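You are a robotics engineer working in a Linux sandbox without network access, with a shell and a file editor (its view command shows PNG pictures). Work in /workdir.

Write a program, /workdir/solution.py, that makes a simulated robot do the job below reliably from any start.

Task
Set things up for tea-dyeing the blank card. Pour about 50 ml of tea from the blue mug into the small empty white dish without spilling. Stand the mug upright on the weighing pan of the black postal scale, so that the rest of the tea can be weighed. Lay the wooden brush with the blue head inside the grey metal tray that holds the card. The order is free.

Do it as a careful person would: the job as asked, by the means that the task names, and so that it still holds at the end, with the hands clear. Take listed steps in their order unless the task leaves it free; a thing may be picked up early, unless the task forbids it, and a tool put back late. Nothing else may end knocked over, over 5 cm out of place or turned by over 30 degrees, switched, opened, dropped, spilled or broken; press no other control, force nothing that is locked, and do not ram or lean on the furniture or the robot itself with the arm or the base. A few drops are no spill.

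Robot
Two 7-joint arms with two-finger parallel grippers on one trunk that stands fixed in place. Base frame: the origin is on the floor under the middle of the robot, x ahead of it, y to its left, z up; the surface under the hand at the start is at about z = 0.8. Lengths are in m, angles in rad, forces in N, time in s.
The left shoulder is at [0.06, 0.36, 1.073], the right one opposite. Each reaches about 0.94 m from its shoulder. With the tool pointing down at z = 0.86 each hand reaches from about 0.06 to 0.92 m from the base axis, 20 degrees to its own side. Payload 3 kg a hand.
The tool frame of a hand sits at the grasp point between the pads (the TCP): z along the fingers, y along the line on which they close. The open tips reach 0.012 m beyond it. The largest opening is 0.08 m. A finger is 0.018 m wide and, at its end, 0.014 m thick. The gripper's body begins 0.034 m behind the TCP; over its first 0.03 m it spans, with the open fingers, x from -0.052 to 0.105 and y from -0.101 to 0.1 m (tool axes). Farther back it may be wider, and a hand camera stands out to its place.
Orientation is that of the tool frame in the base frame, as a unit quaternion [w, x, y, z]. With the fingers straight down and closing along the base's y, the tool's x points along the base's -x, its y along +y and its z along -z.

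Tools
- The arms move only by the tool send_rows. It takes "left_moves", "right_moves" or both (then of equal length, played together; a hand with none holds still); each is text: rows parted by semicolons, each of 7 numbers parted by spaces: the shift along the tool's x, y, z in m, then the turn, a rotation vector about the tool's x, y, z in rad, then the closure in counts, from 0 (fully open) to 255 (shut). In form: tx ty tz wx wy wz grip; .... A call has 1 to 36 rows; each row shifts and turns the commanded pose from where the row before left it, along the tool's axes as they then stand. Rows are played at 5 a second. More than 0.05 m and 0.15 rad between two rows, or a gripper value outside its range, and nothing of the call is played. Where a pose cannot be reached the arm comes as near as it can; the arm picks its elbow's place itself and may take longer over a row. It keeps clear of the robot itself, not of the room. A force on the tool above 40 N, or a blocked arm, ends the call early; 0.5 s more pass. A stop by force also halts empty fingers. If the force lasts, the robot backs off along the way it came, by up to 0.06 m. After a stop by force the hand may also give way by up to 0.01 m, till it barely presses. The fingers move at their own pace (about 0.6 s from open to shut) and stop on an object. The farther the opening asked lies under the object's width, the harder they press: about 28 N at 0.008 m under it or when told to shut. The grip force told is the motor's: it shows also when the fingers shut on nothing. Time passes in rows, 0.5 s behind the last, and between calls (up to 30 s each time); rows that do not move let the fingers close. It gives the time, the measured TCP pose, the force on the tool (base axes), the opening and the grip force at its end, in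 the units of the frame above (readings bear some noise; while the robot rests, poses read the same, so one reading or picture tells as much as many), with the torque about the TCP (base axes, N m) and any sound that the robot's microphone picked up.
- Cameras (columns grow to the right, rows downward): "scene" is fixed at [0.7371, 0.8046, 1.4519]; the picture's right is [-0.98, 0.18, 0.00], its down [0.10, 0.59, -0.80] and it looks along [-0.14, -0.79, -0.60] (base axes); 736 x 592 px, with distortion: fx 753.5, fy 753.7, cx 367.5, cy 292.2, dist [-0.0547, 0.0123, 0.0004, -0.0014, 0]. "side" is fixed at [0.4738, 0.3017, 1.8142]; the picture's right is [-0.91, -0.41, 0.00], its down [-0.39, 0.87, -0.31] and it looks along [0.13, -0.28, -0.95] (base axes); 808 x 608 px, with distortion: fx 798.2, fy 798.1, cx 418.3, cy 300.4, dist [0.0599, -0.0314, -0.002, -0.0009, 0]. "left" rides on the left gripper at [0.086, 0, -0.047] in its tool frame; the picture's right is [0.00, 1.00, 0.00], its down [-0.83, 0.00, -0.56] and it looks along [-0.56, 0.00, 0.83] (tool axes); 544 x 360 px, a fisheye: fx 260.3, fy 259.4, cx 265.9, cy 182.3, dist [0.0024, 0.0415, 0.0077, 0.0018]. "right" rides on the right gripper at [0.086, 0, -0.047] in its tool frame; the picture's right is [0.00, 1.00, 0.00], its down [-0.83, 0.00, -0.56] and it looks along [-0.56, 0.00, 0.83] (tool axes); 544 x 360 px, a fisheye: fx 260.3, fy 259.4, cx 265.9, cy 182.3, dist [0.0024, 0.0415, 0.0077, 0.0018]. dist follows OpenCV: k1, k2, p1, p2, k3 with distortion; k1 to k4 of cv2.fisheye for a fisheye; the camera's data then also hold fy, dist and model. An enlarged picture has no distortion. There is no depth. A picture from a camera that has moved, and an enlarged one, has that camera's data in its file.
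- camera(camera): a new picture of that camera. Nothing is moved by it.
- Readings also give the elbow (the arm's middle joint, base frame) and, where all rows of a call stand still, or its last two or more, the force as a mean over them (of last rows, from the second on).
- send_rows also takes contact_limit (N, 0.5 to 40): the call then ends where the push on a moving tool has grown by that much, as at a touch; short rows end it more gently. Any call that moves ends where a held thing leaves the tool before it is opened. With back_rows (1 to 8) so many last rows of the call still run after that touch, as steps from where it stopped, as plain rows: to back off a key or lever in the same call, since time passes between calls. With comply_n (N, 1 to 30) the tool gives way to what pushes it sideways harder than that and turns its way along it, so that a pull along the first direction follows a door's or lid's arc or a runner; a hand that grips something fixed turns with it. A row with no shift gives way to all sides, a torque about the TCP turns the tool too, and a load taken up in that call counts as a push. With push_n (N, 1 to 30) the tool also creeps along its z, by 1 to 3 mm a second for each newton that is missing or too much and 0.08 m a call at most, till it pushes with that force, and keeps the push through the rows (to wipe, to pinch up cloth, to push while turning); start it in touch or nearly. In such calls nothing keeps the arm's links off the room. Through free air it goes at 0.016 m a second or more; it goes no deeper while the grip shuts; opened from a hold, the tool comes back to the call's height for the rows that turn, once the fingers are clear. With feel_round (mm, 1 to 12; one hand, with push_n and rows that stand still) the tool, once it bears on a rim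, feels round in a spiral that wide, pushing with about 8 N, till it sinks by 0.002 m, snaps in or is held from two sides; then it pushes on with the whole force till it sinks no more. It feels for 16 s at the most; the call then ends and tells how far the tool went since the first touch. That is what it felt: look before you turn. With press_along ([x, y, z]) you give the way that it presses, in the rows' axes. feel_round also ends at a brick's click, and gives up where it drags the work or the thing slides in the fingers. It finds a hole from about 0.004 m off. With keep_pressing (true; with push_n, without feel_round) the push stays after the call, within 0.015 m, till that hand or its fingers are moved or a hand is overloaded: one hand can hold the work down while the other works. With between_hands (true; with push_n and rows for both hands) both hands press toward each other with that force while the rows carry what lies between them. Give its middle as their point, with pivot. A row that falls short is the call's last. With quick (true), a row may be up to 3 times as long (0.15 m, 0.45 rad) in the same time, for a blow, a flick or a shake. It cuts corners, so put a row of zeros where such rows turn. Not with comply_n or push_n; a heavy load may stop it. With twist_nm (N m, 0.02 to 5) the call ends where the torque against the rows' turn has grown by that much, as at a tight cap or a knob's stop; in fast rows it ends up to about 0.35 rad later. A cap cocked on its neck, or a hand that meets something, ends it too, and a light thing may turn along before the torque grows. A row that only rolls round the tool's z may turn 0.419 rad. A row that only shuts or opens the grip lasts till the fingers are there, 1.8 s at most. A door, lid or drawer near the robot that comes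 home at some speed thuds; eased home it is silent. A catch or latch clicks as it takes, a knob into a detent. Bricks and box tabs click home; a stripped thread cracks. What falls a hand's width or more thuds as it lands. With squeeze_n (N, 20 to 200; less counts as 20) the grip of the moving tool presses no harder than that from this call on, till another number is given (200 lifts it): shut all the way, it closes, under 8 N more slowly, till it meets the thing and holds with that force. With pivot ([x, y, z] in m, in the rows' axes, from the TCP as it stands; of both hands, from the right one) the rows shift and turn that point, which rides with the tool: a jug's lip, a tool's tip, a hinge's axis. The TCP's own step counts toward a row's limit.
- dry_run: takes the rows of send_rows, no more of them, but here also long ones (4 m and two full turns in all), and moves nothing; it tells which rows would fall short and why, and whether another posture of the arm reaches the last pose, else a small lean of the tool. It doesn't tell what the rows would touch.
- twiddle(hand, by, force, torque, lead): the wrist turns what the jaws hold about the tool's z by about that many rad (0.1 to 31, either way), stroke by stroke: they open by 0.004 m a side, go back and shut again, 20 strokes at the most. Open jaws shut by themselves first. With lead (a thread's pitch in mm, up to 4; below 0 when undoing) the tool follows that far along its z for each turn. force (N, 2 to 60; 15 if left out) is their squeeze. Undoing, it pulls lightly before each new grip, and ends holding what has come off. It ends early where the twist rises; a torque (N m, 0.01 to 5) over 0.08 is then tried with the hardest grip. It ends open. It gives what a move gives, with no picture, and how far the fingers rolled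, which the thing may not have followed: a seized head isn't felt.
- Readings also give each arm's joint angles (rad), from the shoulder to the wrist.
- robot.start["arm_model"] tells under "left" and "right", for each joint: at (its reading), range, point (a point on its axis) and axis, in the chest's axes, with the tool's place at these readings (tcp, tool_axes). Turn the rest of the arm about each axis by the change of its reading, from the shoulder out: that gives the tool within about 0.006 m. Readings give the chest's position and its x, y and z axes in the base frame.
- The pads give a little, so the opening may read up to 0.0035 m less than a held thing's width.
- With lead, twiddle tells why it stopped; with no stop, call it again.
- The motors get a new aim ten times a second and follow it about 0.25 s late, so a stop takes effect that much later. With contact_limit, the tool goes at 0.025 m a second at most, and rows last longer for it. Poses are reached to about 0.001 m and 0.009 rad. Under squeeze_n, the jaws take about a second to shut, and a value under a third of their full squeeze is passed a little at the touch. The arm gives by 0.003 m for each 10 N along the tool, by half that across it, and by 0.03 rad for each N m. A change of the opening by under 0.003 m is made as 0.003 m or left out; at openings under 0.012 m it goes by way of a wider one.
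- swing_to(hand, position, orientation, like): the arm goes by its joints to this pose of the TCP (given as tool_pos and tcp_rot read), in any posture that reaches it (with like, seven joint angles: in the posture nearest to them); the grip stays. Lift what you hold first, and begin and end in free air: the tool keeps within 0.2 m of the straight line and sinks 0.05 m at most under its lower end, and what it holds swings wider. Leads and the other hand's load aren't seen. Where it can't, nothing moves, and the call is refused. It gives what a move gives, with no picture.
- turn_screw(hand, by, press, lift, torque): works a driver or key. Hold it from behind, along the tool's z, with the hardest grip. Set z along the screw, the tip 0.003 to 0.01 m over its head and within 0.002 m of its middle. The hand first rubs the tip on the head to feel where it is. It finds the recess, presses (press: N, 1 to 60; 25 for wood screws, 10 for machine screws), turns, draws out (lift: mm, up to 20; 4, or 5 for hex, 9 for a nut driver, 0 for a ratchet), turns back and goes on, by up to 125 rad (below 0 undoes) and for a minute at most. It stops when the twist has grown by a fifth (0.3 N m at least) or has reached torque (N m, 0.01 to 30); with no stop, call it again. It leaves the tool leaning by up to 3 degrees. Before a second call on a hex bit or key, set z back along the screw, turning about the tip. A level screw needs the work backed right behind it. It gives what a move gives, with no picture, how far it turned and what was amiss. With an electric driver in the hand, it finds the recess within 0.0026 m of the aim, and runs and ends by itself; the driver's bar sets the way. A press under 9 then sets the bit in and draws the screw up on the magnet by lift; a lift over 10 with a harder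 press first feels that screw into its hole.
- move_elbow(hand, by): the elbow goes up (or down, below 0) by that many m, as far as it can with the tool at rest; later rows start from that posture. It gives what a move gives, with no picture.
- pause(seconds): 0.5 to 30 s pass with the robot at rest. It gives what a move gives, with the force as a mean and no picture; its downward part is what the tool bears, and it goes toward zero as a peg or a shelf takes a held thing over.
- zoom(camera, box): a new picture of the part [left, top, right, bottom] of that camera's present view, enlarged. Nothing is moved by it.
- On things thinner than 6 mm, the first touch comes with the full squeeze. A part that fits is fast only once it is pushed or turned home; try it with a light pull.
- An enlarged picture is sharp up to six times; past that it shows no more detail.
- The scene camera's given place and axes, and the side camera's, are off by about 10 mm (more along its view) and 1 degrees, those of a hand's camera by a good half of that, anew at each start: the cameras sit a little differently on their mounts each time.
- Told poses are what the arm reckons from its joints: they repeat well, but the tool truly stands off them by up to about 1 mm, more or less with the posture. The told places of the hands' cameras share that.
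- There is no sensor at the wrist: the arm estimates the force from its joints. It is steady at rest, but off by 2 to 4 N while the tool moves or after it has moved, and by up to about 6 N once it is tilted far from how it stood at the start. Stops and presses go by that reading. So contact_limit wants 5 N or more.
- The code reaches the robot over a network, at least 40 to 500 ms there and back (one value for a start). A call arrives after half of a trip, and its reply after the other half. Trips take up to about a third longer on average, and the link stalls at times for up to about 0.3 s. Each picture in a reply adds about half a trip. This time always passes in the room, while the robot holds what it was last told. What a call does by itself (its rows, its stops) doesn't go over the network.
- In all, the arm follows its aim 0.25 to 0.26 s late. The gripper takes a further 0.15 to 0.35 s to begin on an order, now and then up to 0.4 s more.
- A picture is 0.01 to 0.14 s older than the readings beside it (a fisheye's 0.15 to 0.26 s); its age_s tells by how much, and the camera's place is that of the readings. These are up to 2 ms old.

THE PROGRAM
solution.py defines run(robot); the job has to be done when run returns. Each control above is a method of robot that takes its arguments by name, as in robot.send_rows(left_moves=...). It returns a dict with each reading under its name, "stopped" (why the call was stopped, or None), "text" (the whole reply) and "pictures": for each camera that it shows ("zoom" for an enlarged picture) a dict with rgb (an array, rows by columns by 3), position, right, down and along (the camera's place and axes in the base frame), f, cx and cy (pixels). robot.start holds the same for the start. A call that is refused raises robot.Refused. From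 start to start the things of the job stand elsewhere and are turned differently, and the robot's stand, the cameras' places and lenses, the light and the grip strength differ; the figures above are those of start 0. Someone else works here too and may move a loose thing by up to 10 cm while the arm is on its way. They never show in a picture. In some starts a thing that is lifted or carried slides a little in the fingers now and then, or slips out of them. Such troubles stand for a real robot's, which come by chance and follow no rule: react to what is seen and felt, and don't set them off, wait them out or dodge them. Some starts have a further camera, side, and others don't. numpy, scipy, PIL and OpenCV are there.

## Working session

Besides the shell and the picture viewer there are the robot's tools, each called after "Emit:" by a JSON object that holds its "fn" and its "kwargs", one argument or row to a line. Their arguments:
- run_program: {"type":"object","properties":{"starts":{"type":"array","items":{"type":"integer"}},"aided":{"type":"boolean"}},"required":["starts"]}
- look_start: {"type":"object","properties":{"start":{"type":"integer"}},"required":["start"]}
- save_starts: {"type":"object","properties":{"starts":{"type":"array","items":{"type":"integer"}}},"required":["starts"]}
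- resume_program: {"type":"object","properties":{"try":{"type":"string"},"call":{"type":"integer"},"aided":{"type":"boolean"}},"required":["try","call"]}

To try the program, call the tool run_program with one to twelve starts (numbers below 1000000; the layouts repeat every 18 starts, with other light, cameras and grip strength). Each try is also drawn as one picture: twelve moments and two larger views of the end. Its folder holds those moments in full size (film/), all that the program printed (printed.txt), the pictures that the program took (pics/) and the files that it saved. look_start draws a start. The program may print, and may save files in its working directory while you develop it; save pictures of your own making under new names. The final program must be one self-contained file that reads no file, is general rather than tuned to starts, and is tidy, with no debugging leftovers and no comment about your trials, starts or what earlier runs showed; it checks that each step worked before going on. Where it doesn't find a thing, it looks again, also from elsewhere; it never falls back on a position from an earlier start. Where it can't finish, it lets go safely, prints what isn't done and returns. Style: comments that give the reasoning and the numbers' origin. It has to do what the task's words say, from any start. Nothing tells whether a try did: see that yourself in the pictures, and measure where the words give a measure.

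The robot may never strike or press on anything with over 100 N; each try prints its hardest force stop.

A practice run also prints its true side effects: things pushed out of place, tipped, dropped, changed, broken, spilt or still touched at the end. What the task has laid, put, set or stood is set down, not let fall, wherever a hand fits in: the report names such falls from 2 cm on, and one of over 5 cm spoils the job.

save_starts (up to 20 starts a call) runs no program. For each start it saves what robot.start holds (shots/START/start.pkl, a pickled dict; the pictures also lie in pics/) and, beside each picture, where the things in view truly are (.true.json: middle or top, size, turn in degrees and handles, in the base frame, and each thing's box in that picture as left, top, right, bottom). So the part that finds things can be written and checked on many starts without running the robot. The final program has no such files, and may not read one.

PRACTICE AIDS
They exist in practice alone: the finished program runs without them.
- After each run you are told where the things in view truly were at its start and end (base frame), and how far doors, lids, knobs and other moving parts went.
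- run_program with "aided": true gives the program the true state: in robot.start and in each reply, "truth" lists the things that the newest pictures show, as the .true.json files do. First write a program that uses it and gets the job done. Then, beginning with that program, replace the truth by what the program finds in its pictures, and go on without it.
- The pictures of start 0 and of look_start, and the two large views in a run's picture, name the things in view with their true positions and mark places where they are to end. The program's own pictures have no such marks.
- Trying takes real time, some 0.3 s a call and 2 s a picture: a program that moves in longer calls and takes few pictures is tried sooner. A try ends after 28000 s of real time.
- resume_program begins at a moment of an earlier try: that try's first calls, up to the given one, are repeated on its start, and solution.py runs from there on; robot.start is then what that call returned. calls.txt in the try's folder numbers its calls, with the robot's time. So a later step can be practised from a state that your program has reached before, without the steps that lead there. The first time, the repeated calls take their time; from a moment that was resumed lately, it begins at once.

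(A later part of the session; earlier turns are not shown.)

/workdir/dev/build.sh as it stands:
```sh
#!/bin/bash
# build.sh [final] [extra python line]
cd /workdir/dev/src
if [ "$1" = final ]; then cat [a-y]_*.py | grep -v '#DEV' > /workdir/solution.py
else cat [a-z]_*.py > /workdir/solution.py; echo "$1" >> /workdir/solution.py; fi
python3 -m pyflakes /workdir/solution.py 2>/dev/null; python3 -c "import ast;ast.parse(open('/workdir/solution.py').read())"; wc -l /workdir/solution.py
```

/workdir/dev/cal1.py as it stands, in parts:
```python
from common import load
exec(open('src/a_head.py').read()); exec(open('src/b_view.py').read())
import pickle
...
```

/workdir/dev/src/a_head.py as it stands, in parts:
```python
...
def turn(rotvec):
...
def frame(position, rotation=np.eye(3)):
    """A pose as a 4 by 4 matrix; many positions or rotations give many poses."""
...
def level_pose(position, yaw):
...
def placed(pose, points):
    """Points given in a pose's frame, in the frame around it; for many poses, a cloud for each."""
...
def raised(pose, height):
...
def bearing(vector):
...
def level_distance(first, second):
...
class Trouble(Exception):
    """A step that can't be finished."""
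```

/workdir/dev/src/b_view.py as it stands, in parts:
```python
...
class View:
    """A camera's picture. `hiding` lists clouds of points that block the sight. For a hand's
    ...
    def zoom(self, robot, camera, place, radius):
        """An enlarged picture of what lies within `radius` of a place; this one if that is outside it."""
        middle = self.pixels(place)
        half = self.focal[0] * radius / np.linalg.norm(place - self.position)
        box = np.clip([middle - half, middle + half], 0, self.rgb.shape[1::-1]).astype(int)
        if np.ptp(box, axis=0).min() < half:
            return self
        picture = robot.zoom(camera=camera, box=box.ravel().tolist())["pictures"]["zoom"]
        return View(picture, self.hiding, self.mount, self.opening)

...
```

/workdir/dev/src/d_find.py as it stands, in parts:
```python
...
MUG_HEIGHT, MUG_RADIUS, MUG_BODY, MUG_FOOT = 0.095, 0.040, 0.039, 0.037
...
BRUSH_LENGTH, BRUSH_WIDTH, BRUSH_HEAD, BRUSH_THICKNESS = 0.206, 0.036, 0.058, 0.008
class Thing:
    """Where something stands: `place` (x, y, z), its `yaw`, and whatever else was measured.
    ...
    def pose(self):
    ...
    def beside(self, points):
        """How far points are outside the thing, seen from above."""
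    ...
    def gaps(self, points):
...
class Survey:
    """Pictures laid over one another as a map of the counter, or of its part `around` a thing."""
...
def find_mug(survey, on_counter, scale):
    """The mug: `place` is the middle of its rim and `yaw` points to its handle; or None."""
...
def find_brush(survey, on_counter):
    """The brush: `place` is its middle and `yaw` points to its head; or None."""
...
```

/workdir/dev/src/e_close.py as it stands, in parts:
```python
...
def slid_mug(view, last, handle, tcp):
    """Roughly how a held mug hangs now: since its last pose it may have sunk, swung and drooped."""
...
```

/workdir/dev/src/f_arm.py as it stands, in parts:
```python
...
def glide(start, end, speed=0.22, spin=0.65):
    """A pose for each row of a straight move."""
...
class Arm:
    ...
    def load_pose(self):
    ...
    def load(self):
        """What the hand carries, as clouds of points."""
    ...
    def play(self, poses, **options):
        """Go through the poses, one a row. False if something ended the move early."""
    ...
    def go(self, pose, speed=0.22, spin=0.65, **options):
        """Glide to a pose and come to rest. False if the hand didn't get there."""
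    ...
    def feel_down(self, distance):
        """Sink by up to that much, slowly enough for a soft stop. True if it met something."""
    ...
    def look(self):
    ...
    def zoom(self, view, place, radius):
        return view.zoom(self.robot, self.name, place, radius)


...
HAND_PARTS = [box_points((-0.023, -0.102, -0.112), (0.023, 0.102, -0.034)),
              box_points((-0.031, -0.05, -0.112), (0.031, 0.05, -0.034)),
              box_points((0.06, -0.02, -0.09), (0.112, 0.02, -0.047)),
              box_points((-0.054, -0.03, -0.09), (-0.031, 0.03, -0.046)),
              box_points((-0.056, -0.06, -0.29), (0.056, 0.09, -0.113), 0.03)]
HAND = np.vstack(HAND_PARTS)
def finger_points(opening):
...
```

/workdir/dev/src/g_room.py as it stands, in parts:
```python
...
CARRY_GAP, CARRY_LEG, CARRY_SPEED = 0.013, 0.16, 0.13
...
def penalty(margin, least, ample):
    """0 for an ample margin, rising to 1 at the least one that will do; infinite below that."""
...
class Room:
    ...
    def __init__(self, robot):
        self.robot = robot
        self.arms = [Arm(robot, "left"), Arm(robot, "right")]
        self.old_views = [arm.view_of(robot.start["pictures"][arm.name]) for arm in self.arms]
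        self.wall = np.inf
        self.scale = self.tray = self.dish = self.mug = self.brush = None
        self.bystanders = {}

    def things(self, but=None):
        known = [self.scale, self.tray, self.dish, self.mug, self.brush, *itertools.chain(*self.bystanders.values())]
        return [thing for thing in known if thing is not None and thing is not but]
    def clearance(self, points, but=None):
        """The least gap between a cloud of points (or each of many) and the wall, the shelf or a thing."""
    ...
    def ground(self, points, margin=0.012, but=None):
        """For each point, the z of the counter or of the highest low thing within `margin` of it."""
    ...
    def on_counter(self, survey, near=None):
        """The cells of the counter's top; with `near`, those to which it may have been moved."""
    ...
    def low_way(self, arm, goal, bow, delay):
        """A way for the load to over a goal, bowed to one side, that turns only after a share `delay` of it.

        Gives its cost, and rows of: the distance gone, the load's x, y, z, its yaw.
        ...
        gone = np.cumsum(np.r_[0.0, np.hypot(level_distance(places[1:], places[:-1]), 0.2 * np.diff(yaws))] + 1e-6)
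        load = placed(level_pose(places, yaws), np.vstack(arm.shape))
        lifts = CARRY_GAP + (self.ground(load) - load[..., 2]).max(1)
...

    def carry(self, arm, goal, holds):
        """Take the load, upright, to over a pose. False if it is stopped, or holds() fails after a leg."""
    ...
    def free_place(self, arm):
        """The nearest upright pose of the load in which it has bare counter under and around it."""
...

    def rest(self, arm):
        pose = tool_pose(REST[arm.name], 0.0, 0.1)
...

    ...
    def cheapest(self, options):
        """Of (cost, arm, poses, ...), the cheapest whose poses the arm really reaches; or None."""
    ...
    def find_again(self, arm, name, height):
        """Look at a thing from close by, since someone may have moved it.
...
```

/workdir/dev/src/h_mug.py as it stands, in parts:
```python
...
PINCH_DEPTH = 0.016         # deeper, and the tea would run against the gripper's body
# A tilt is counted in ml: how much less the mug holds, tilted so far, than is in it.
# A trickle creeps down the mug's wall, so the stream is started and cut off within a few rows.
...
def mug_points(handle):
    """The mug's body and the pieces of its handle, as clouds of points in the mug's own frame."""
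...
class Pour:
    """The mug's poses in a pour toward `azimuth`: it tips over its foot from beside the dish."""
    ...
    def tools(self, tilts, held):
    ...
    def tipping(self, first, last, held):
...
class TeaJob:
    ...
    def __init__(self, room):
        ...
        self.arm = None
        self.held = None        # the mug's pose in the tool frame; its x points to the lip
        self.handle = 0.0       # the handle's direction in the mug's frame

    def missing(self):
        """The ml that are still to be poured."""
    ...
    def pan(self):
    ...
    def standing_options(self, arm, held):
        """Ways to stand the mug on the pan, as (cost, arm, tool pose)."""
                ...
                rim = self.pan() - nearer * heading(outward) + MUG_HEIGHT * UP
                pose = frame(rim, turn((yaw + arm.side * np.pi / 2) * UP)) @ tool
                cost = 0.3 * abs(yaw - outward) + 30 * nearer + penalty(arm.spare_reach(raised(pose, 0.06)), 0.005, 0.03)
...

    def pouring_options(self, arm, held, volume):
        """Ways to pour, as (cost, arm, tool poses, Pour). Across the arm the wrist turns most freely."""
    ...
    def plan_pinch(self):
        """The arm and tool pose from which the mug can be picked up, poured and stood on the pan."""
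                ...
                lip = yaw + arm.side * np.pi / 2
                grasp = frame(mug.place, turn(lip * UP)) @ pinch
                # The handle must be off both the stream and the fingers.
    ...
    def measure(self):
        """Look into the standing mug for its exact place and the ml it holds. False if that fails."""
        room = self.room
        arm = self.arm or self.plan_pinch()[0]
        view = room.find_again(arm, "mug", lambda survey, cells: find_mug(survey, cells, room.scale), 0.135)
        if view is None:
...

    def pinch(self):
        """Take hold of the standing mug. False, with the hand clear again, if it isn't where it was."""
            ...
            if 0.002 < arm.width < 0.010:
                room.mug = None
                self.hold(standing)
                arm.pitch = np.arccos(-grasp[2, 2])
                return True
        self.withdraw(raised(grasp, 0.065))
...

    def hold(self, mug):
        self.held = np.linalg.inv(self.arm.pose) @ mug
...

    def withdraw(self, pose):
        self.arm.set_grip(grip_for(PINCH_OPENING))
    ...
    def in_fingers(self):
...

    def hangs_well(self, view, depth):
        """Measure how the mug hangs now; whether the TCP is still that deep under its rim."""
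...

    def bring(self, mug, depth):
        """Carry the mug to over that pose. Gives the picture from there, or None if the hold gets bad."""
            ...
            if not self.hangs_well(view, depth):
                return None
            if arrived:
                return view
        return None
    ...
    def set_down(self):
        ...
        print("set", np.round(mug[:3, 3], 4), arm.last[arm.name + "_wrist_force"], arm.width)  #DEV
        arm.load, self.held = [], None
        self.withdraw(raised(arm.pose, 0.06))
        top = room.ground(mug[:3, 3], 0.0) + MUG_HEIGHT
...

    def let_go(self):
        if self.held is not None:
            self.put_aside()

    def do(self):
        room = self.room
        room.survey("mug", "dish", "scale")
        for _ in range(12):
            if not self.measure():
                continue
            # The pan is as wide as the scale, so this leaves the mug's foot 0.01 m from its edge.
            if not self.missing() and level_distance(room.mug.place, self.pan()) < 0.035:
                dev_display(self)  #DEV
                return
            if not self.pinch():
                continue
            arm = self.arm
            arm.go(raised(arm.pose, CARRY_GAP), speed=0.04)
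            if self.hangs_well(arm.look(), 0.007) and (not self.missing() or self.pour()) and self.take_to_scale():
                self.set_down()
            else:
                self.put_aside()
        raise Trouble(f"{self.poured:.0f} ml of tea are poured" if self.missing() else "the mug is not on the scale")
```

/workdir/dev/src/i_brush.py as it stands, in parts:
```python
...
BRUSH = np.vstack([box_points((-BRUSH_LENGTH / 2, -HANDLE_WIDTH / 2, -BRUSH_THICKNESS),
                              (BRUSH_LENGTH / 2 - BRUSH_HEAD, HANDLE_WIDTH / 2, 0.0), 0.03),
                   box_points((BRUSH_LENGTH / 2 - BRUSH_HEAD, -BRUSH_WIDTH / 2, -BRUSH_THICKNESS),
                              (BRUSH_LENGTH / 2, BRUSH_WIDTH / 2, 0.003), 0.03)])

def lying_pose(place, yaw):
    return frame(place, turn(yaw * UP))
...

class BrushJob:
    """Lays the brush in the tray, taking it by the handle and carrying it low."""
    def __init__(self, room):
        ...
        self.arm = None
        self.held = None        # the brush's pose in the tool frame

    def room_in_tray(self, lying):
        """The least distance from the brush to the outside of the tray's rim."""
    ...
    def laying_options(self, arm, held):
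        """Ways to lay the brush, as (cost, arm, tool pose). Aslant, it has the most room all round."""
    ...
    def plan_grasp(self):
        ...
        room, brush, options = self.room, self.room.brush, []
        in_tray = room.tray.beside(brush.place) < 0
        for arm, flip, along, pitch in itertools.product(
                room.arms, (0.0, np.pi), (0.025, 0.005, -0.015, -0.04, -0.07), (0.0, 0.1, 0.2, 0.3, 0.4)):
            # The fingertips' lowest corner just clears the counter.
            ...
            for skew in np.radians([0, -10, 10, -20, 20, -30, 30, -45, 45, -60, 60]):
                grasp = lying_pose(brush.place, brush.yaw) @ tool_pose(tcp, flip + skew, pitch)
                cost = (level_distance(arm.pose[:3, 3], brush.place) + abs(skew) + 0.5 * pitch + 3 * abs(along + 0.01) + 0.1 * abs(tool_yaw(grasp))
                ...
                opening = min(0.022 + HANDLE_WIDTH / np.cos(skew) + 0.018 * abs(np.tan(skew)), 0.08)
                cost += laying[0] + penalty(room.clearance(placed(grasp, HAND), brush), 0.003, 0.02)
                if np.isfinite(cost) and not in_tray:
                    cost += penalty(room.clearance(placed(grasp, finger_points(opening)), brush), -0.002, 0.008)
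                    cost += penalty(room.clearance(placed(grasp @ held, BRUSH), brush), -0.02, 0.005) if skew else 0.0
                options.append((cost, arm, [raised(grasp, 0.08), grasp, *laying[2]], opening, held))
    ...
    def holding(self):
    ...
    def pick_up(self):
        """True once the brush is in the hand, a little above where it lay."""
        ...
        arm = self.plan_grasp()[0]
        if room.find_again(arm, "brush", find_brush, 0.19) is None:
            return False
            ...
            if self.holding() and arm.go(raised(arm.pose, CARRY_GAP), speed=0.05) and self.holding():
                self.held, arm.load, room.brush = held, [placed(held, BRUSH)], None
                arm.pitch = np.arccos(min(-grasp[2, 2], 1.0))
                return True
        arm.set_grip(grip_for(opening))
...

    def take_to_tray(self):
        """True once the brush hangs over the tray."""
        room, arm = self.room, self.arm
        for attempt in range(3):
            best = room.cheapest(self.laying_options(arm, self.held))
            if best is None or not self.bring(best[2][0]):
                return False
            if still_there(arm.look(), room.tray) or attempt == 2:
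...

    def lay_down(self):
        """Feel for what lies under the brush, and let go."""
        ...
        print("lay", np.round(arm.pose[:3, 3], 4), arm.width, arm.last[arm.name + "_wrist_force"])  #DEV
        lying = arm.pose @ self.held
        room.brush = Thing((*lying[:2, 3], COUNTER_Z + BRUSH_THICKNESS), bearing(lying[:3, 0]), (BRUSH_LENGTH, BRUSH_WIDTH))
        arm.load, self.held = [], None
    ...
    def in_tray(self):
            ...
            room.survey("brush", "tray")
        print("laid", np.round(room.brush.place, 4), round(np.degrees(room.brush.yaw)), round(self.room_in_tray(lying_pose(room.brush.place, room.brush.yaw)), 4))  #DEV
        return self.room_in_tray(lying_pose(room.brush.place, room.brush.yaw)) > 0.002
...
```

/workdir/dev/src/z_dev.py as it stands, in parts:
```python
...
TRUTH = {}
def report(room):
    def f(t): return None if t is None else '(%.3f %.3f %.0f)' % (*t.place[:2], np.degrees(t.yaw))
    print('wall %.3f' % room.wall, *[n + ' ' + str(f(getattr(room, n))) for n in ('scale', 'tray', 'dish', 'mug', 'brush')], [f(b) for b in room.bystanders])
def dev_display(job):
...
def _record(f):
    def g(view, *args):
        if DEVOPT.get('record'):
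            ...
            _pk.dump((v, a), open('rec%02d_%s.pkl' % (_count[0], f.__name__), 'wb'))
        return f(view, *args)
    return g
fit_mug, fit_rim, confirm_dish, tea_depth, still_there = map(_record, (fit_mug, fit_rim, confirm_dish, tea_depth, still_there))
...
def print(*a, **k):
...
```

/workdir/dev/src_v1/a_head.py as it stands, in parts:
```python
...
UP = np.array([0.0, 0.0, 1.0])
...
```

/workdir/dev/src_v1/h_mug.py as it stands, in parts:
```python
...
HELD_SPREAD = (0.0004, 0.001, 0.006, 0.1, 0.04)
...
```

```bash
cd /workdir/dev; python3 - <<'E'
p='src/b_view.py'; s=open(p).read()
s=s.replace('of a place; this one if that is outside it."""','of a place; None if that is out of view."""').replace('''< half:
            return self
''','''< half:
            return None
''')
open(p,'w').write(s)
p='src/f_arm.py'; s=open(p).read()
s=s.replace('return view.zoom(self.robot, self.name, place, radius)','return view.zoom(self.robot, self.name, place, radius) or view')
open(p,'w').write(s)

p='src/g_room.py'; s=open(p).read()
s=s.replace('''        self.bystanders = {}
''','''        self.bystanders = {}
        self.fixed_mounts = {}      # for the fixed cameras that have seen the dish: how they sit
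        self.hard_to_see = set()    # things that were in their place though a loaded hand didn't see them
''')
s=s.rstrip('\n')+'''

    def look_for_missed(self, arm, name, height):
        """Find a thing that a loaded hand didn't see in its place."""
        before = getattr(self, name).place
        self.find_again(arm, name, height)
        if level_distance(before, getattr(self, name).place) < 0.01:
            self.hard_to_see.add(name)

    def align_fixed_cameras(self):
        """Their told places are off by up to 0.04 m at the counter; tie them to the dish, where they see it."""
        for camera in {"scene", "side"} & set(self.robot.start["pictures"]):
            view = View(self.robot.start["pictures"][camera]).zoom(self.robot, camera, self.dish.place, 0.1)
            seen = view and confirm_dish(view, self.dish, 0.04)
            if seen:
                self.fixed_mounts[camera] = np.r_[(self.dish.place - seen.place) @ view.axes, np.zeros(3)]

    def dish_in_place(self, arm, view):
        """Whether the dish is still where it was, by the loaded hand's view or else by a fixed camera."""
        seen = confirm_dish(arm.zoom(view, self.dish.place, 0.065), self.dish, least=4)
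        hiding = arm.load() + [placed(arm.pose, part) for part in HAND_PARTS]
        for camera, mount in self.fixed_mounts.items():
            if seen is None:
                view = View(self.robot.start["pictures"][camera], hiding, mount)
                view = view.zoom(self.robot, camera, self.dish.place, 0.065)
                seen = view and confirm_dish(view, self.dish, least=4)
        # A part of the rim tells its place to about 0.005 m, the whole of it better.
        if seen and level_distance(seen.place, self.dish.place) > 0.006:
            self.dish = seen
        return seen is not None or "dish" in self.hard_to_see


'''
open(p,'w').write(s)

p='src/h_mug.py'; s=open(p).read()
s=s.replace('''# A tilt is counted in ml''','''# The mug may slide in the fingers. Down to the first depth the whole pads bear on its wall, which a
# pour needs; down to the second they hold it well enough to stand it on the pan.
FIRM_DEPTH, LEAST_DEPTH = 0.007, 0.002
# A tilt is counted in ml''')
s=s.replace('''        self.held = None        # the mug's pose in the tool frame; its x points to the lip
        self.handle = 0.0       # the handle's direction in the mug's frame
''','''        self.handle = 0.0       # the handle's direction in the held mug's frame, whose x points to the lip
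        self.view = None        # the last picture of the held mug
''')
s=s.replace('''                pose = frame(rim, turn((yaw + arm.side * np.pi / 2) * UP)) @ tool''','''                pose = level_pose(rim, yaw + arm.side * np.pi / 2) @ tool''')
s=s.replace('grasp = frame(mug.place, turn(lip * UP)) @ pinch','grasp = level_pose(mug.place, lip) @ pinch')
s=s.replace('''room.find_again(arm, "mug", lambda survey, cells: find_mug(survey, cells, room.scale), 0.135)''','''room.find_again(arm, "mug", 0.135)''')
s=s.replace('''                room.mug = None
                self.hold(standing)
                arm.pitch = np.arccos(-grasp[2, 2])
                return True''','''                room.mug, arm.held, arm.shape = None, np.linalg.inv(arm.pose) @ standing, mug_points(self.handle)
                return True''')
old=s[s.index('    def hold(self, mug):'):s.index('    def withdraw(')]
s=s.replace(old,'')
old=s[s.index('    def hangs_well('):]
s=s.replace(old,'''    def hangs_well(self, depth):
        """Look how the mug hangs now; whether the TCP is still that deep under its rim."""
        arm = self.arm
        if not self.in_fingers():
            return False
        self.view, tcp = arm.look(), arm.pose[:3, 3]
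        guess = slid_mug(self.view, arm.load_pose(), self.handle, tcp)
        seen, found = fit_mug(self.view, guess, self.handle, tcp, HELD_SPREAD)
        if found < 0.5:
            return False
        arm.held = np.linalg.inv(arm.pose) @ seen
        self.view.hiding = arm.load()
        print('  held', arm.last["t"], np.round(np.linalg.inv(arm.held)[:3, 3] * 1000, 1), np.round(np.degrees(seen[2, :2]), 1), arm.width)  #DEV
        return -np.linalg.inv(arm.held)[2, 3] > depth

    def pour(self):
        """Pour what is missing. False, with nothing poured, if the mug has to be put down first."""
        room, arm = self.room, self.arm
        best = room.cheapest(self.pouring_options(arm, arm.held, self.volume))
        if best is None or not room.carry(arm, best[3].mug(0.0), lambda: self.hangs_well(FIRM_DEPTH)):
            return False
        if not room.dish_in_place(arm, self.view):
            self.put_aside(room.dish)
            room.look_for_missed(arm, "dish", 0.2)
            room.align_fixed_cameras()
            return False
        pour = Pour(room, best[3].azimuth, best[3].tilts)
        poses = pour.tipping(0.0, pour.tilts[0], arm.held)
        firm = arm.play(glide(arm.pose, poses[0], 0.06) + poses + poses[-1:]) and self.hangs_well(FIRM_DEPTH - 0.003)
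        if firm:
            poses = pour.tools(pour.tilts, arm.held)
            print("pour", arm.last["t"], np.round(np.degrees([pour.tilts[0], pour.tilts.max()]), 1))  #DEV
            arm.play(glide(arm.pose, poses[0], 0.06, 0.3) + poses[1:])
            self.tipped = True
        if self.in_fingers():
            arm.play(pour.tipping(np.arccos(arm.load_pose()[2, 2]), 0.0, arm.held))
        return firm

    def take_to_scale(self):
        """Carry the mug to over the pan. False if it has to be put down elsewhere first."""
        room, arm = self.room, self.arm
        best = self.hangs_well(LEAST_DEPTH) and room.cheapest(self.standing_options(arm, arm.held))
        if not (best and room.carry(arm, best[2][0] @ arm.held, lambda: self.hangs_well(LEAST_DEPTH))):
            return False
        if still_there(self.view, room.scale) or "scale" in room.hard_to_see:
            return True
        self.put_aside(room.scale)
        room.look_for_missed(arm, "scale", 0.25)
        return False

    def put_aside(self, moved=None):
        """Stand the mug on the nearest bare spot, or on the pan. `moved` may be up to 0.1 m from its place."""
        room, arm = self.room, self.arm
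        if moved is not None:
            moved.radius += 0.1
        mug = arm.load_pose()
        spots = [room.free_place(arm)] + [level_pose(self.pan(), bearing(mug[:3, 0]))] * (moved is not room.scale)
        if self.in_fingers():
            room.carry(arm, min(spots, key=lambda spot: level_distance(spot[:3, 3], mug[:3, 3])), self.in_fingers)
        if moved is not None:
            moved.radius -= 0.1
        self.set_down()

    def set_down(self):
        """Lower the mug till its weight is borne, and let go."""
        room, arm = self.room, self.arm
        if self.in_fingers():
            arm.feel_down(0.05)
        mug, arm.held = arm.load_pose(), None
        print("set", np.round(mug[:3, 3], 4), arm.last[arm.name + "_wrist_force"], arm.width)  #DEV
        self.withdraw(raised(arm.pose, 0.06))
        top = room.ground(mug[:3, 3], 0.0) + MUG_HEIGHT
        room.mug = Thing((*mug[:2, 3], top), bearing(mug[:3, 0]) + self.handle, radius=MUG_RADIUS)

    def let_go(self):
        if self.arm is not None and self.arm.held is not None:
            self.put_aside()

    def on_pan(self):
        """Whether the mug stands on the pan. That is 0.14 m wide, so its foot is then within the edge."""
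        room = self.room
        if level_distance(room.mug.place, self.pan()) < 0.06:
            room.find_again(self.arm, "scale", 0.25)
        return level_distance(room.mug.place, self.pan()) < 0.033

    def do(self):
        room = self.room
        room.survey("mug", "dish", "scale")
        room.align_fixed_cameras()
        for _ in range(12):
            if not self.measure():
                continue
            if not self.missing() and self.on_pan():
                dev_display(self)  #DEV
                return
            if not self.pinch():
                continue
            self.arm.go(raised(self.arm.pose, CARRY_GAP), speed=0.04)
            if (not self.missing() or (self.hangs_well(FIRM_DEPTH) and self.pour())) and self.take_to_scale():
                self.set_down()
            self.let_go()
        raise Trouble(f"{self.poured:.0f} ml of tea are poured" if self.missing() else "the mug is not on the scale")


''')
s=s.replace('''        arm = self.arm or self.plan_pinch()[0]
''','''        arm = self.arm = self.arm or self.plan_pinch()[0]
''')
open(p,'w').write(s)

p='src/i_brush.py'; s=open(p).read()
old=s[s.index('def lying_pose('):s.index('class BrushJob')]
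s=s.replace(old,'')
s=s.replace('lying_pose(brush.place, brush.yaw)','brush.pose()').replace('lying_pose(room.brush.place, room.brush.yaw)','room.brush.pose()').replace('lying_pose','level_pose')
s=s.replace('''        self.held = None        # the brush's pose in the tool frame
''','')
s=s.replace('room.find_again(arm, "brush", find_brush, 0.19)','room.find_again(arm, "brush", 0.19)')
s=s.replace('''                self.held, arm.load, room.brush = held, [placed(held, BRUSH)], None
                arm.pitch = np.arccos(min(-grasp[2, 2], 1.0))
''','''                room.brush, arm.held, arm.shape = None, held, [BRUSH]
''')
old=s[s.index('    def bring(self'):s.index('    def lay_down(')]
s=s.replace(old,'''    def take_to_tray(self):
        """Carry the brush to over the tray. False if it has to be put down elsewhere first."""
        room, arm = self.room, self.arm
        best = room.cheapest(self.laying_options(arm, arm.held))
        return best is not None and room.carry(arm, best[2][0] @ arm.held, self.holding)

''')
s=s.replace('''        lying = arm.pose @ self.held
''','''        lying, arm.held = arm.load_pose(), None
''').replace('''        arm.load, self.held = [], None
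''','')
old=s[s.index('    def let_go(self'):]
s=s.replace(old,'''    def let_go(self):
        if self.arm is not None and self.arm.held is not None:
            if self.holding():
                self.room.carry(self.arm, self.room.free_place(self.arm), self.holding)
            self.lay_down()

    def in_tray(self):
        """Look whether the brush lies within the tray's rim, which is 0.002 m thick."""
        room = self.room
        view, brush = room.find_again(self.arm, "tray", 0.27), None
        if view is not None:
            survey = Survey([view], room.brush)
            brush = find_brush(survey, room.on_counter(survey))
        if brush is None:
            room.survey("brush", "tray")
        else:
            room.brush = brush
        print("laid", np.round(room.brush.place, 4), round(np.degrees(room.brush.yaw)), round(self.room_in_tray(room.brush.pose()), 4))  #DEV
        return self.room_in_tray(room.brush.pose()) > 0.002

    def do(self):
        room = self.room
        if room.brush is None or room.tray is None:
            room.survey("brush", "tray")
        for _ in range(8):
            if not self.pick_up():
                continue
            # Should the tray have been moved meanwhile, the look afterwards shows it, and the brush is laid anew.
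            if self.take_to_tray():
                self.lay_down()
            self.let_go()
            if self.in_tray():
                return
        raise Trouble("the brush is not in the tray")


''')
open(p,'w').write(s)
p='src/z_dev.py'; s=open(p).read()
s=s.replace("def report(room):","def report(room, seen):").replace("str(f(getattr(room, n)))","str(f(seen.get(n)))").replace("[f(b) for b in room.bystanders]","[k + f(b) for k, l in room.bystanders.items() for b in l[:1]]")
s=s.replace("def g(view, *args):","def g(view, *args, **kw):").replace("return f(view, *args)","return f(view, *args, **kw)")
open(p,'w').write(s)
E
grep -n "self.held\|\.load\b\|\.pitch\|\.gap(" src/*.py | grep -v f_arm; ./build.sh "DEVOPT.update(record=True,display=True)"
```

```text
src/g_room.py:250:        hiding = arm.load() + [placed(arm.pose, part) for part in HAND_PARTS]
src/h_mug.py:202:        self.view.hiding = arm.load()
1598 /workdir/solution.py
```

```bash
cd /workdir/dev; python3 - <<'E'
p='src/g_room.py'; s=open(p).read()
s=s.replace('''    def rest(self, arm):''','''    def carry_aside(self, arm, holds, missed=None, spots=()):
        """Take the load to over the nearest of a bare place and these `spots`.

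        `missed` is a thing that wasn't seen in its place, and so may be anywhere within 0.1 m of it.
        """
        if missed is not None:
            missed.radius += 0.1
        here = arm.load_pose()[:3, 3]
        goal = min([self.free_place(arm), *spots], key=lambda spot: level_distance(spot[:3, 3], here))
        if holds():
            self.carry(arm, goal, holds)
        if missed is not None:
            missed.radius -= 0.1

    def rest(self, arm):''')
open(p,'w').write(s)
p='src/h_mug.py'; s=open(p).read()
old=s[s.index('    def put_aside('):s.index('    def set_down(')]
s=s.replace(old,'''    def put_aside(self, missed=None):
        """Stand the mug on the nearest bare place, or on the pan if that is nearer."""
        on_pan = level_pose(self.pan(), bearing(self.arm.load_pose()[:3, 0]))
        self.room.carry_aside(self.arm, self.in_fingers, missed, [on_pan] if missed is None else [])
        self.set_down()

''')
open(p,'w').write(s)
p='src/i_brush.py'; s=open(p).read()
s=s.replace('''        return best is not None and room.carry(arm, best[2][0] @ arm.held, self.holding)
''','''        if best is None or not room.carry(arm, best[2][0] @ arm.held, self.holding):
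            return False
        if still_there(arm.look(), room.tray) or "tray" in room.hard_to_see:
            return True
        self.let_go(room.tray)
        room.look_for_missed(arm, "tray", 0.27)
        return False
''')
old=s[s.index('    def let_go(self'):s.index('    def in_tray(')]
s=s.replace(old,'''    def let_go(self, missed=None):
        if self.arm is not None and self.arm.held is not None:
            self.room.carry_aside(self.arm, self.holding, missed)
            self.lay_down()

''')
old=s[s.index('            # Should the tray'):s.index('        raise Trouble("the brush is not in')]
s=s.replace(old,'''            if self.take_to_tray():
                self.lay_down()
                if self.in_tray():
                    return
            self.let_go()
''')
open(p,'w').write(s)
E
./build.sh "DEVOPT.update(record=True,display=True)"; cat > lg.sh <<'E'
#!/bin/bash
# lg.sh RUN [pattern-to-drop]
for d in /workdir/runs/$1*; do echo "== $d"; grep -v "^mugfit\|^rim\|^level${2:+\\|$2}" $d/log.txt | cut -c1-${W:-150}; done
E
chmod +x lg.sh
```

```text
1609 /workdir/solution.py
```

Emit:
{"fn": "run_program", "kwargs": {
  "starts": [1806,38]
}}

```text
start 1806: the program ran to its end; ended at 111 s after 78 calls; force stops 0; side effects: none; picture: runs/024_start1806/film.png
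truly, at the start (base frame, m): mug middle [0.813, -0.008, 0.847], turned -162.0 degrees; dye dish middle [0.53, 0.018, 0.815], turned -90.0 degrees; postal scale pan top [0.578, 0.158, 0.818], turned -90.0 degrees; paste brush middle [0.764, -0.216, 0.806], turned -57.0 degrees; dyeing tray top [0.56, -0.162, 0.802], turned -90.0 degrees; spray bottle trigger middle [0.78, -0.382, 0.98], turned to -0.0 degrees (shut 0.0, open 20.0); postal scale tare button middle [0.474, 0.103, 0.819], slid to -0.0 (shut 0.0, open 0.002); postal scale middle [0.56, 0.158, 0.809], turned -90.0 degrees; sponge middle [0.54, -0.35, 0.816]; spray bottle middle [0.78, -0.412, 0.912], turned -90.0 degrees; dyeing tray middle [0.56, -0.162, 0.807], turned -90.0 degrees; blank dyeing card middle [0.56, -0.162, 0.802], turned -87.0 degrees; wax pellet middle [0.579, 0.401, 0.805], turned -39.0 degrees; wax pellet middle [0.601, 0.404, 0.805], turned 29.0 degrees; wax pellet middle [0.581, 0.423, 0.805], turned -56.0 degrees; wax pellet middle [0.619, 0.406, 0.805], turned 97.0 degrees
truly, at the end (base frame, m): mug middle [0.565, 0.143, 0.865], turned -126.0 degrees; dye dish middle [0.53, 0.018, 0.815], turned -90.0 degrees; postal scale pan top [0.578, 0.158, 0.818], turned -90.0 degrees; paste brush middle [0.556, -0.164, 0.808], turned -65.0 degrees; dyeing tray top [0.56, -0.162, 0.802], turned -90.0 degrees; bee seal die middle [0.5, 0.51, 0.844], turned -90.0 degrees; sponge middle [0.54, -0.35, 0.816]; stone tile middle [0.51, 0.62, 0.804], turned -90.0 degrees; wax pellet middle [0.597, 0.454, 0.805], turned -22.0 degrees; wax pellet middle [0.597, 0.439, 0.805], turned -5.0 degrees; wax pellet middle [0.599, 0.424, 0.805], turned 12.0 degrees; wax pellet tray middle [0.6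, 0.43, 0.806], turned -90.0 degrees; wax pellet middle [0.601, 0.404, 0.805], turned 29.0 degrees; dyeing tray middle [0.56, -0.162, 0.807], turned -90.0 degrees; blank dyeing card middle [0.56, -0.162, 0.802], turned -87.0 degrees; wax pellet middle [0.622, 0.455, 0.805], turned 46.0 degrees
truly, parts that move: spray bottle trigger turns from 0 (shut) to 20 (open) degrees: -0 at the start, -0 to -0 on the way, -0 at the end; postal scale tare button slides from 0 (shut) to 2 (open) mm: -0 at the start, -0 to -0 on the way, -0 at the end; right supply cupboard door turns from 0 (shut) to 108 (open) degrees: 0 at the start, 0 to 0 on the way, 0 at the end

start 38: the program ran to its end; ended at 169 s after 93 calls; force stops 0; side effects: none; picture: runs/024_start38/film.png
truly, at the start (base frame, m): mug middle [0.824, 0.059, 0.847], turned -66.0 degrees; dye dish middle [0.629, 0.007, 0.815], turned 94.0 degrees; postal scale pan top [0.615, 0.17, 0.818], turned -90.0 degrees; paste brush middle [0.801, -0.206, 0.806], turned -74.0 degrees; dyeing tray top [0.545, -0.185, 0.802], turned 83.0 degrees; dyeing tray middle [0.545, -0.185, 0.807], turned 83.0 degrees; blank dyeing card middle [0.545, -0.185, 0.802], turned 86.0 degrees; postal scale tare button middle [0.511, 0.115, 0.819], slid to -0.0 (shut 0.0, open 0.002); sponge middle [0.54, -0.4, 0.816]; postal scale middle [0.597, 0.17, 0.809], turned -90.0 degrees; wax pellet middle [0.579, 0.351, 0.805], turned -39.0 degrees; bee seal die middle [0.5, 0.46, 0.844], turned -90.0 degrees; wax pellet middle [0.601, 0.354, 0.805], turned 29.0 degrees; wax pellet middle [0.581, 0.373, 0.805], turned -56.0 degrees; wax pellet middle [0.599, 0.374, 0.805], turned 12.0 degrees; wax pellet middle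 [0.619, 0.356, 0.805], turned 97.0 degrees
truly, at the end (base frame, m): mug middle [0.622, 0.151, 0.865], turned -59.0 degrees; dye dish middle [0.629, 0.007, 0.815], turned 94.0 degrees; postal scale pan top [0.615, 0.17, 0.818], turned -90.0 degrees; paste brush middle [0.54, -0.19, 0.808], turned 58.0 degrees; dyeing tray top [0.545, -0.185, 0.802], turned 83.0 degrees; bee seal die middle [0.5, 0.46, 0.844], turned -90.0 degrees; sponge middle [0.54, -0.4, 0.816]; stone tile middle [0.51, 0.57, 0.804], turned -90.0 degrees; dyeing tray middle [0.545, -0.185, 0.807], turned 83.0 degrees; blank dyeing card middle [0.545, -0.185, 0.802], turned 86.0 degrees; wax pellet middle [0.584, 0.407, 0.805], turned -90.0 degrees; wax pellet middle [0.583, 0.392, 0.805], turned -73.0 degrees; wax pellet middle [0.581, 0.373, 0.805], turned -56.0 degrees; wax pellet middle [0.597, 0.404, 0.805], turned -22.0 degrees; wax pellet middle [0.579, 0.351, 0.805], turned -39.0 degrees; wax pellet middle [0.597, 0.389, 0.805], turned -5.0 degrees
truly, parts that move: postal scale tare button slides from 0 (shut) to 2 (open) mm: -0 at the start, -0 to -0 on the way, -0 at the end; spray bottle trigger turns from 0 (shut) to 20 (open) degrees: -0 at the start, -0 to -0 on the way, -0 at the end; right supply cupboard door turns from 0 (shut) to 108 (open) degrees: 0 at the start, 0 to 0 on the way, 0 at the end
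```

```bash
cd /workdir/dev; ./lg.sh 024; cat disp.py; python3 disp.py 24
```

```text
== /workdir/runs/024_start1806
dish [0.527 0.02  0.83 ] 0.69 0.46 1.0
wall 0.880 scale (0.558 0.156 0) tray (0.556 -0.164 -90) dish (0.527 0.020 0) mug (0.832 -0.005 -160) brush (0.761 -0.216 -57) ['purple(0.774 -0.420 0
dish [ 0.523 -0.003  0.83 ] 0.68 0.31 1.0
dish [0.55  0.038 0.83 ] 0.11 0.26 1.0
pinch right 0.93 [0.822 0.032 0.879] [ 0.38  0.1  -0.92]
again mug (array([ 0.8373, -0.0012,  0.895 ]), -160, 0.73)
volume 181.0 poured 0.0
pinch right 0.57 [0.821 0.035 0.879] [ 0.38  0.1  -0.92]
pinched 0.0061
  held 27.9 [-37.3  -4.  -16.7] [-2.6 -1.3] 0.0061
leg 30.9 0.129 [0.695 0.064 0.897] 0.0058
  held 30.9 [-36.9  -3.5 -14.8] [-0.8  3.2] 0.0058
leg 33.8 0.129 [0.569 0.09  0.923] 0.0058
  held 33.8 [-37.4  -4.6 -14.9] [-0.3 -0.7] 0.0058
leg 36.7 0.129 [0.442 0.117 0.924] 0.0058
  held 36.7 [-37.2  -3.4 -14.9] [0.2 0.9] 0.0058
dish [0.516 0.019 0.83 ] 0.44 0.25 0.36
dish [0.527 0.02  0.83 ] 0.73 0.4 0.75
  held 41.5 [-36.6  -4.  -14.9] [-37.7   0.2] 0.0058
pour 41.5 [42.5 61.7]
  held 50.8 [-37.   -4.1 -14.1] [ 0.2 -0.4] 0.0058
leg 54.3 0.126 [0.546 0.18  0.912] 0.0058
  held 54.3 [-37.1  -3.6 -14.3] [-0.1  0.1] 0.0058
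there [0.002 0.002 0.   ] 0.8 [0.002 0.002 0.   ] 0.8
stopped right 57.8 stopped in row 11 (right hand): the force on the tool changed by as much as was asked; the commanded pose now lies on the row's lin
set [0.5749 0.1566 0.9138] [-3.4, 0.2, -1.3] 0.0058
again mug (array([0.5804, 0.1569, 0.913 ]), -132, 0.66)
volume 132.1 poured 49.0
again scale (array([0.56 , 0.158, 0.818]), 1, 0.74)
grasp right 1.01 [ 0.753 -0.204  0.812] yaw -57 pitch 0.0 0.042
again brush (array([ 0.7638, -0.2155,  0.808 ]), -57, 1.85)
grasp right 0.68 [ 0.756 -0.203  0.812] yaw -57 pitch 0.0 0.042
stopped right 85.3 stopped in row 8 (right hand): the force on the tool changed by as much as was asked; the commanded pose now lies on the row's line
touch [0.0001 0.0003 0.0001] [-0.2, -0.4, 2.1]
shut 0.0163
leg 91.2 0.108 [ 0.653 -0.176  0.84 ] 0.0163
leg 93.6 0.108 [ 0.549 -0.15   0.84 ] 0.0163
there [0.004 0.002 0.   ] 0.91 [0.004 0.002 0.   ] 0.91
stopped right 98.2 stopped in row 18 (right hand): the force on the tool changed by as much as was asked; the commanded pose now lies on the row's lin
lay [ 0.5495 -0.1503  0.8162] 0.0163 [1.0, -0.6, 3.7]
again tray (array([ 0.556, -0.162,  0.814]), -90, 0.8)
laid [ 0.5567 -0.1638  0.808 ] -65 0.0172
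== /workdir/runs/024_start38
dish [0.628 0.007 0.83 ] 0.73 0.39 1.0
wall 0.880 scale (0.596 0.166 0) tray (0.540 -0.188 83) dish (0.628 0.007 0) mug (0.820 0.069 0) brush (0.797 -0.208 -73) ['purple(0.810 -0.403 0)', '
dish [0.625 0.002 0.83 ] 0.77 0.6 1.0
dish [0.613 0.008 0.83 ] 0.72 0.36 1.0
pinch left 0.67 [0.813 0.031 0.879] [ 0.24 -0.04 -0.97]
again mug (array([0.8215, 0.0763, 0.895 ]), -68, 0.69)
volume 180.1 poured 0.0
pinch left 0.52 [0.799 0.042 0.879] [ 0.3  -0.17 -0.94]
pinched 0.0062
  held 35.8 [-36.5   2.6 -16.5] [-2.   0.9] 0.0062
leg 40.1 0.154 [ 0.708 -0.078  0.892] 0.0062
  held 40.1 [-36.6   2.2 -16.2] [0.2 0.3] 0.0062
leg 44.0 0.154 [ 0.558 -0.101  0.921] 0.0062
  held 44.0 [-36.6   1.6 -16.2] [-0.2 -0.4] 0.0062
dish [0.629 0.004 0.83 ] 0.78 0.41 0.68
  held 49.8 [-36.5   1.7 -16.4] [-38.6   0. ] 0.0061
pour 49.8 [42.7 61.8]
  held 59.9 [-36.    1.9 -16. ] [-0.2 -0. ] 0.0062
leg 64.3 0.122 [0.579 0.015 0.923] 0.0061
  held 64.3 [-36.3   2.4 -16. ] [0.3 0.2] 0.0061
leg 68.0 0.122 [0.599 0.133 0.91 ] 0.0061
  held 68.0 [-36.    2.3 -16. ] [0.2 0.1] 0.0061
there [-0.008  0.004  0.   ] 0.92 [-0.008  0.004  0.   ] 0.92
stopped left 72.2 stopped in row 11 (left hand): the force on the tool changed by as much as was asked; the commanded pose now lies on the row's line,
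set [0.6136 0.1651 0.9134] [-1.5, -0.2, -4.2] 0.0061
again mug (array([0.6147, 0.1655, 0.913 ]), -60, 0.82)
volume 125.6 poured 54.5
again scale (array([0.596, 0.168, 0.818]), 0, 0.72)
grasp right 2.06 [ 0.777 -0.141  0.815] yaw -63 pitch 0.4 0.045
again brush (array([ 0.8002, -0.2055,  0.808 ]), -74, 1.87)
grasp right 1.97 [ 0.807 -0.229  0.815] yaw -29 pitch 0.3 0.068
stopped right 109.0 stopped in row 5 (right hand): the force on the tool changed by as much as was asked; the commanded pose now lies on the row's lin
grasp right 1.95 [ 0.807 -0.229  0.815] yaw -29 pitch 0.3 0.068
detour [0.014 0.017 0.018 0.022]
again brush (array([ 0.8   , -0.2052,  0.808 ]), -73, 1.87)
grasp right 1.92 [ 0.78  -0.138  0.815] yaw -63 pitch 0.4 0.045
stopped right 133.4 stopped in row 7 (right hand): the force on the tool changed by as much as was asked; the commanded pose now lies on the row's lin
touch [-0.0003  0.0002 -0.0004] [-1.6, -1.2, -0.3]
shut 0.0163
leg 140.9 0.126 [ 0.685 -0.16   0.828] 0.016
leg 143.8 0.126 [ 0.606 -0.191  0.841] 0.016
leg 146.8 0.126 [ 0.545 -0.224  0.842] 0.016
leg 149.7 0.126 [ 0.503 -0.247  0.842] 0.016
there [0.006 0.004 0.   ] 0.65 [0.006 0.004 0.   ] 0.65
stopped right 154.8 stopped in row 17 (right hand): the force on the tool changed by as much as was asked; the commanded pose now lies on the row's li
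lay [ 0.5035 -0.2474  0.8207] 0.016 [-1.2, 0.3, 1.0]
again tray (array([ 0.54 , -0.186,  0.814]), 83, 0.87)
laid [ 0.5396 -0.1926  0.808 ] 58 0.016
import sys,glob,cv2,numpy as np,re
ims=[]
for d in sorted(glob.glob('/workdir/runs/%03d_*'%int(sys.argv[1])),key=lambda d:int(d.split('start')[-1])):
    for f in sorted(glob.glob(d+'/**/display*.png',recursive=True)):
        im=cv2.imread(f); cv2.putText(im,d.split('/')[-1].replace('_start',' s'),(2,105),0,0.5,(0,0,255),1,cv2.LINE_AA); ims.append(im)
while len(ims)%6 and len(ims)>6: ims.append(ims[0]*0)
cv2.imwrite('/workdir/dev/m.png',np.vstack([np.hstack(ims[i:i+6]) for i in range(0,len(ims),6)]))
```

View /workdir/dev/m.png

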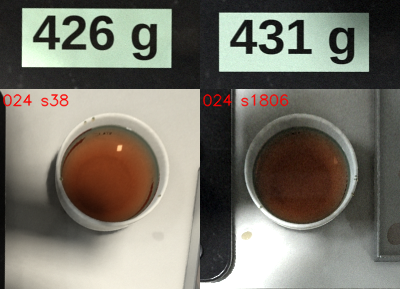

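```bash
cd /workdir/runs/024_start38; grep "stopped" log.txt | cut -c1-30,160-260; grep -n "" calls.txt | sed -n '56,70p' | cut -c1-260; ls film | tr '\n' ' '
```

```text
stopped left 72.2 stopped in rlong as t [0.5994 0.132  0.8973] [-1.5, -0.2, -4.2]
stopped right 109.0 stopped in along as t [ 0.8071 -0.2292  0.8205] [-0.9, 0.6, 0.9]
stopped right 133.4 stopped in along as t [ 0.7796 -0.1379  0.8146] [-1.6, -1.2, -0.3]
stopped right 154.8 stopped inr along as  [ 0.5035 -0.2474  0.8207] [-1.2, 0.3, 1.0]
56:56 95.6 s dry_run
57:57 99.8 s send_rows
58:58 100.2 s camera
59:59 101.4 s dry_run
60:60 104.3 s send_rows
61:61 107.1 s send_rows
62:62 109.0 s send_rows
63:63 110.1 s send_rows
64:64 112.0 s send_rows
65:65 113.5 s send_rows
66:66 114.4 s dry_run
67:67 114.8 s dry_run
68:68 117.2 s send_rows
69:69 120.0 s send_rows
70:70 122.3 s send_rows
00_0s.png 01_19s.png 02_32s.png 03_50s.png 04_64s.png 05_78s.png 06_90s.png 07_100s.png 08_114s.png 09_136s.png 10_155s.png 11_169s.png 
```

```bash
cd /workdir/dev; python3 - <<'E'
p='src/i_brush.py'; s=open(p).read()
s=s.replace('''        in_tray = room.tray.beside(brush.place) < 0
''','''        in_tray = room.tray.beside(brush.place) < 0
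        head = Thing(placed(brush.pose(), [(BRUSH_LENGTH - BRUSH_HEAD) / 2, 0, 0]), brush.yaw, (BRUSH_HEAD, BRUSH_WIDTH))
''')
s=s.replace('''                cost += laying[0] + penalty(room.clearance(placed(grasp, HAND), brush), 0.003, 0.02)
                if np.isfinite(cost) and not in_tray:
                    cost += penalty(room.clearance(placed(grasp, finger_points(opening)), brush), -0.002, 0.008)
''','''                fingers = placed(grasp, finger_points(opening))
                cost += laying[0] + penalty(room.clearance(placed(grasp, HAND), brush), 0.003, 0.02)
                cost += penalty(head.gaps(fingers).min(), 0.005, 0.008)
                if np.isfinite(cost) and not in_tray:
                    cost += penalty(room.clearance(fingers, brush), -0.002, 0.008)
''')
open(p,'w').write(s)
E
./build.sh "DEVOPT.update(record=True,display=True)"
```

```text
1612 /workdir/solution.py
```

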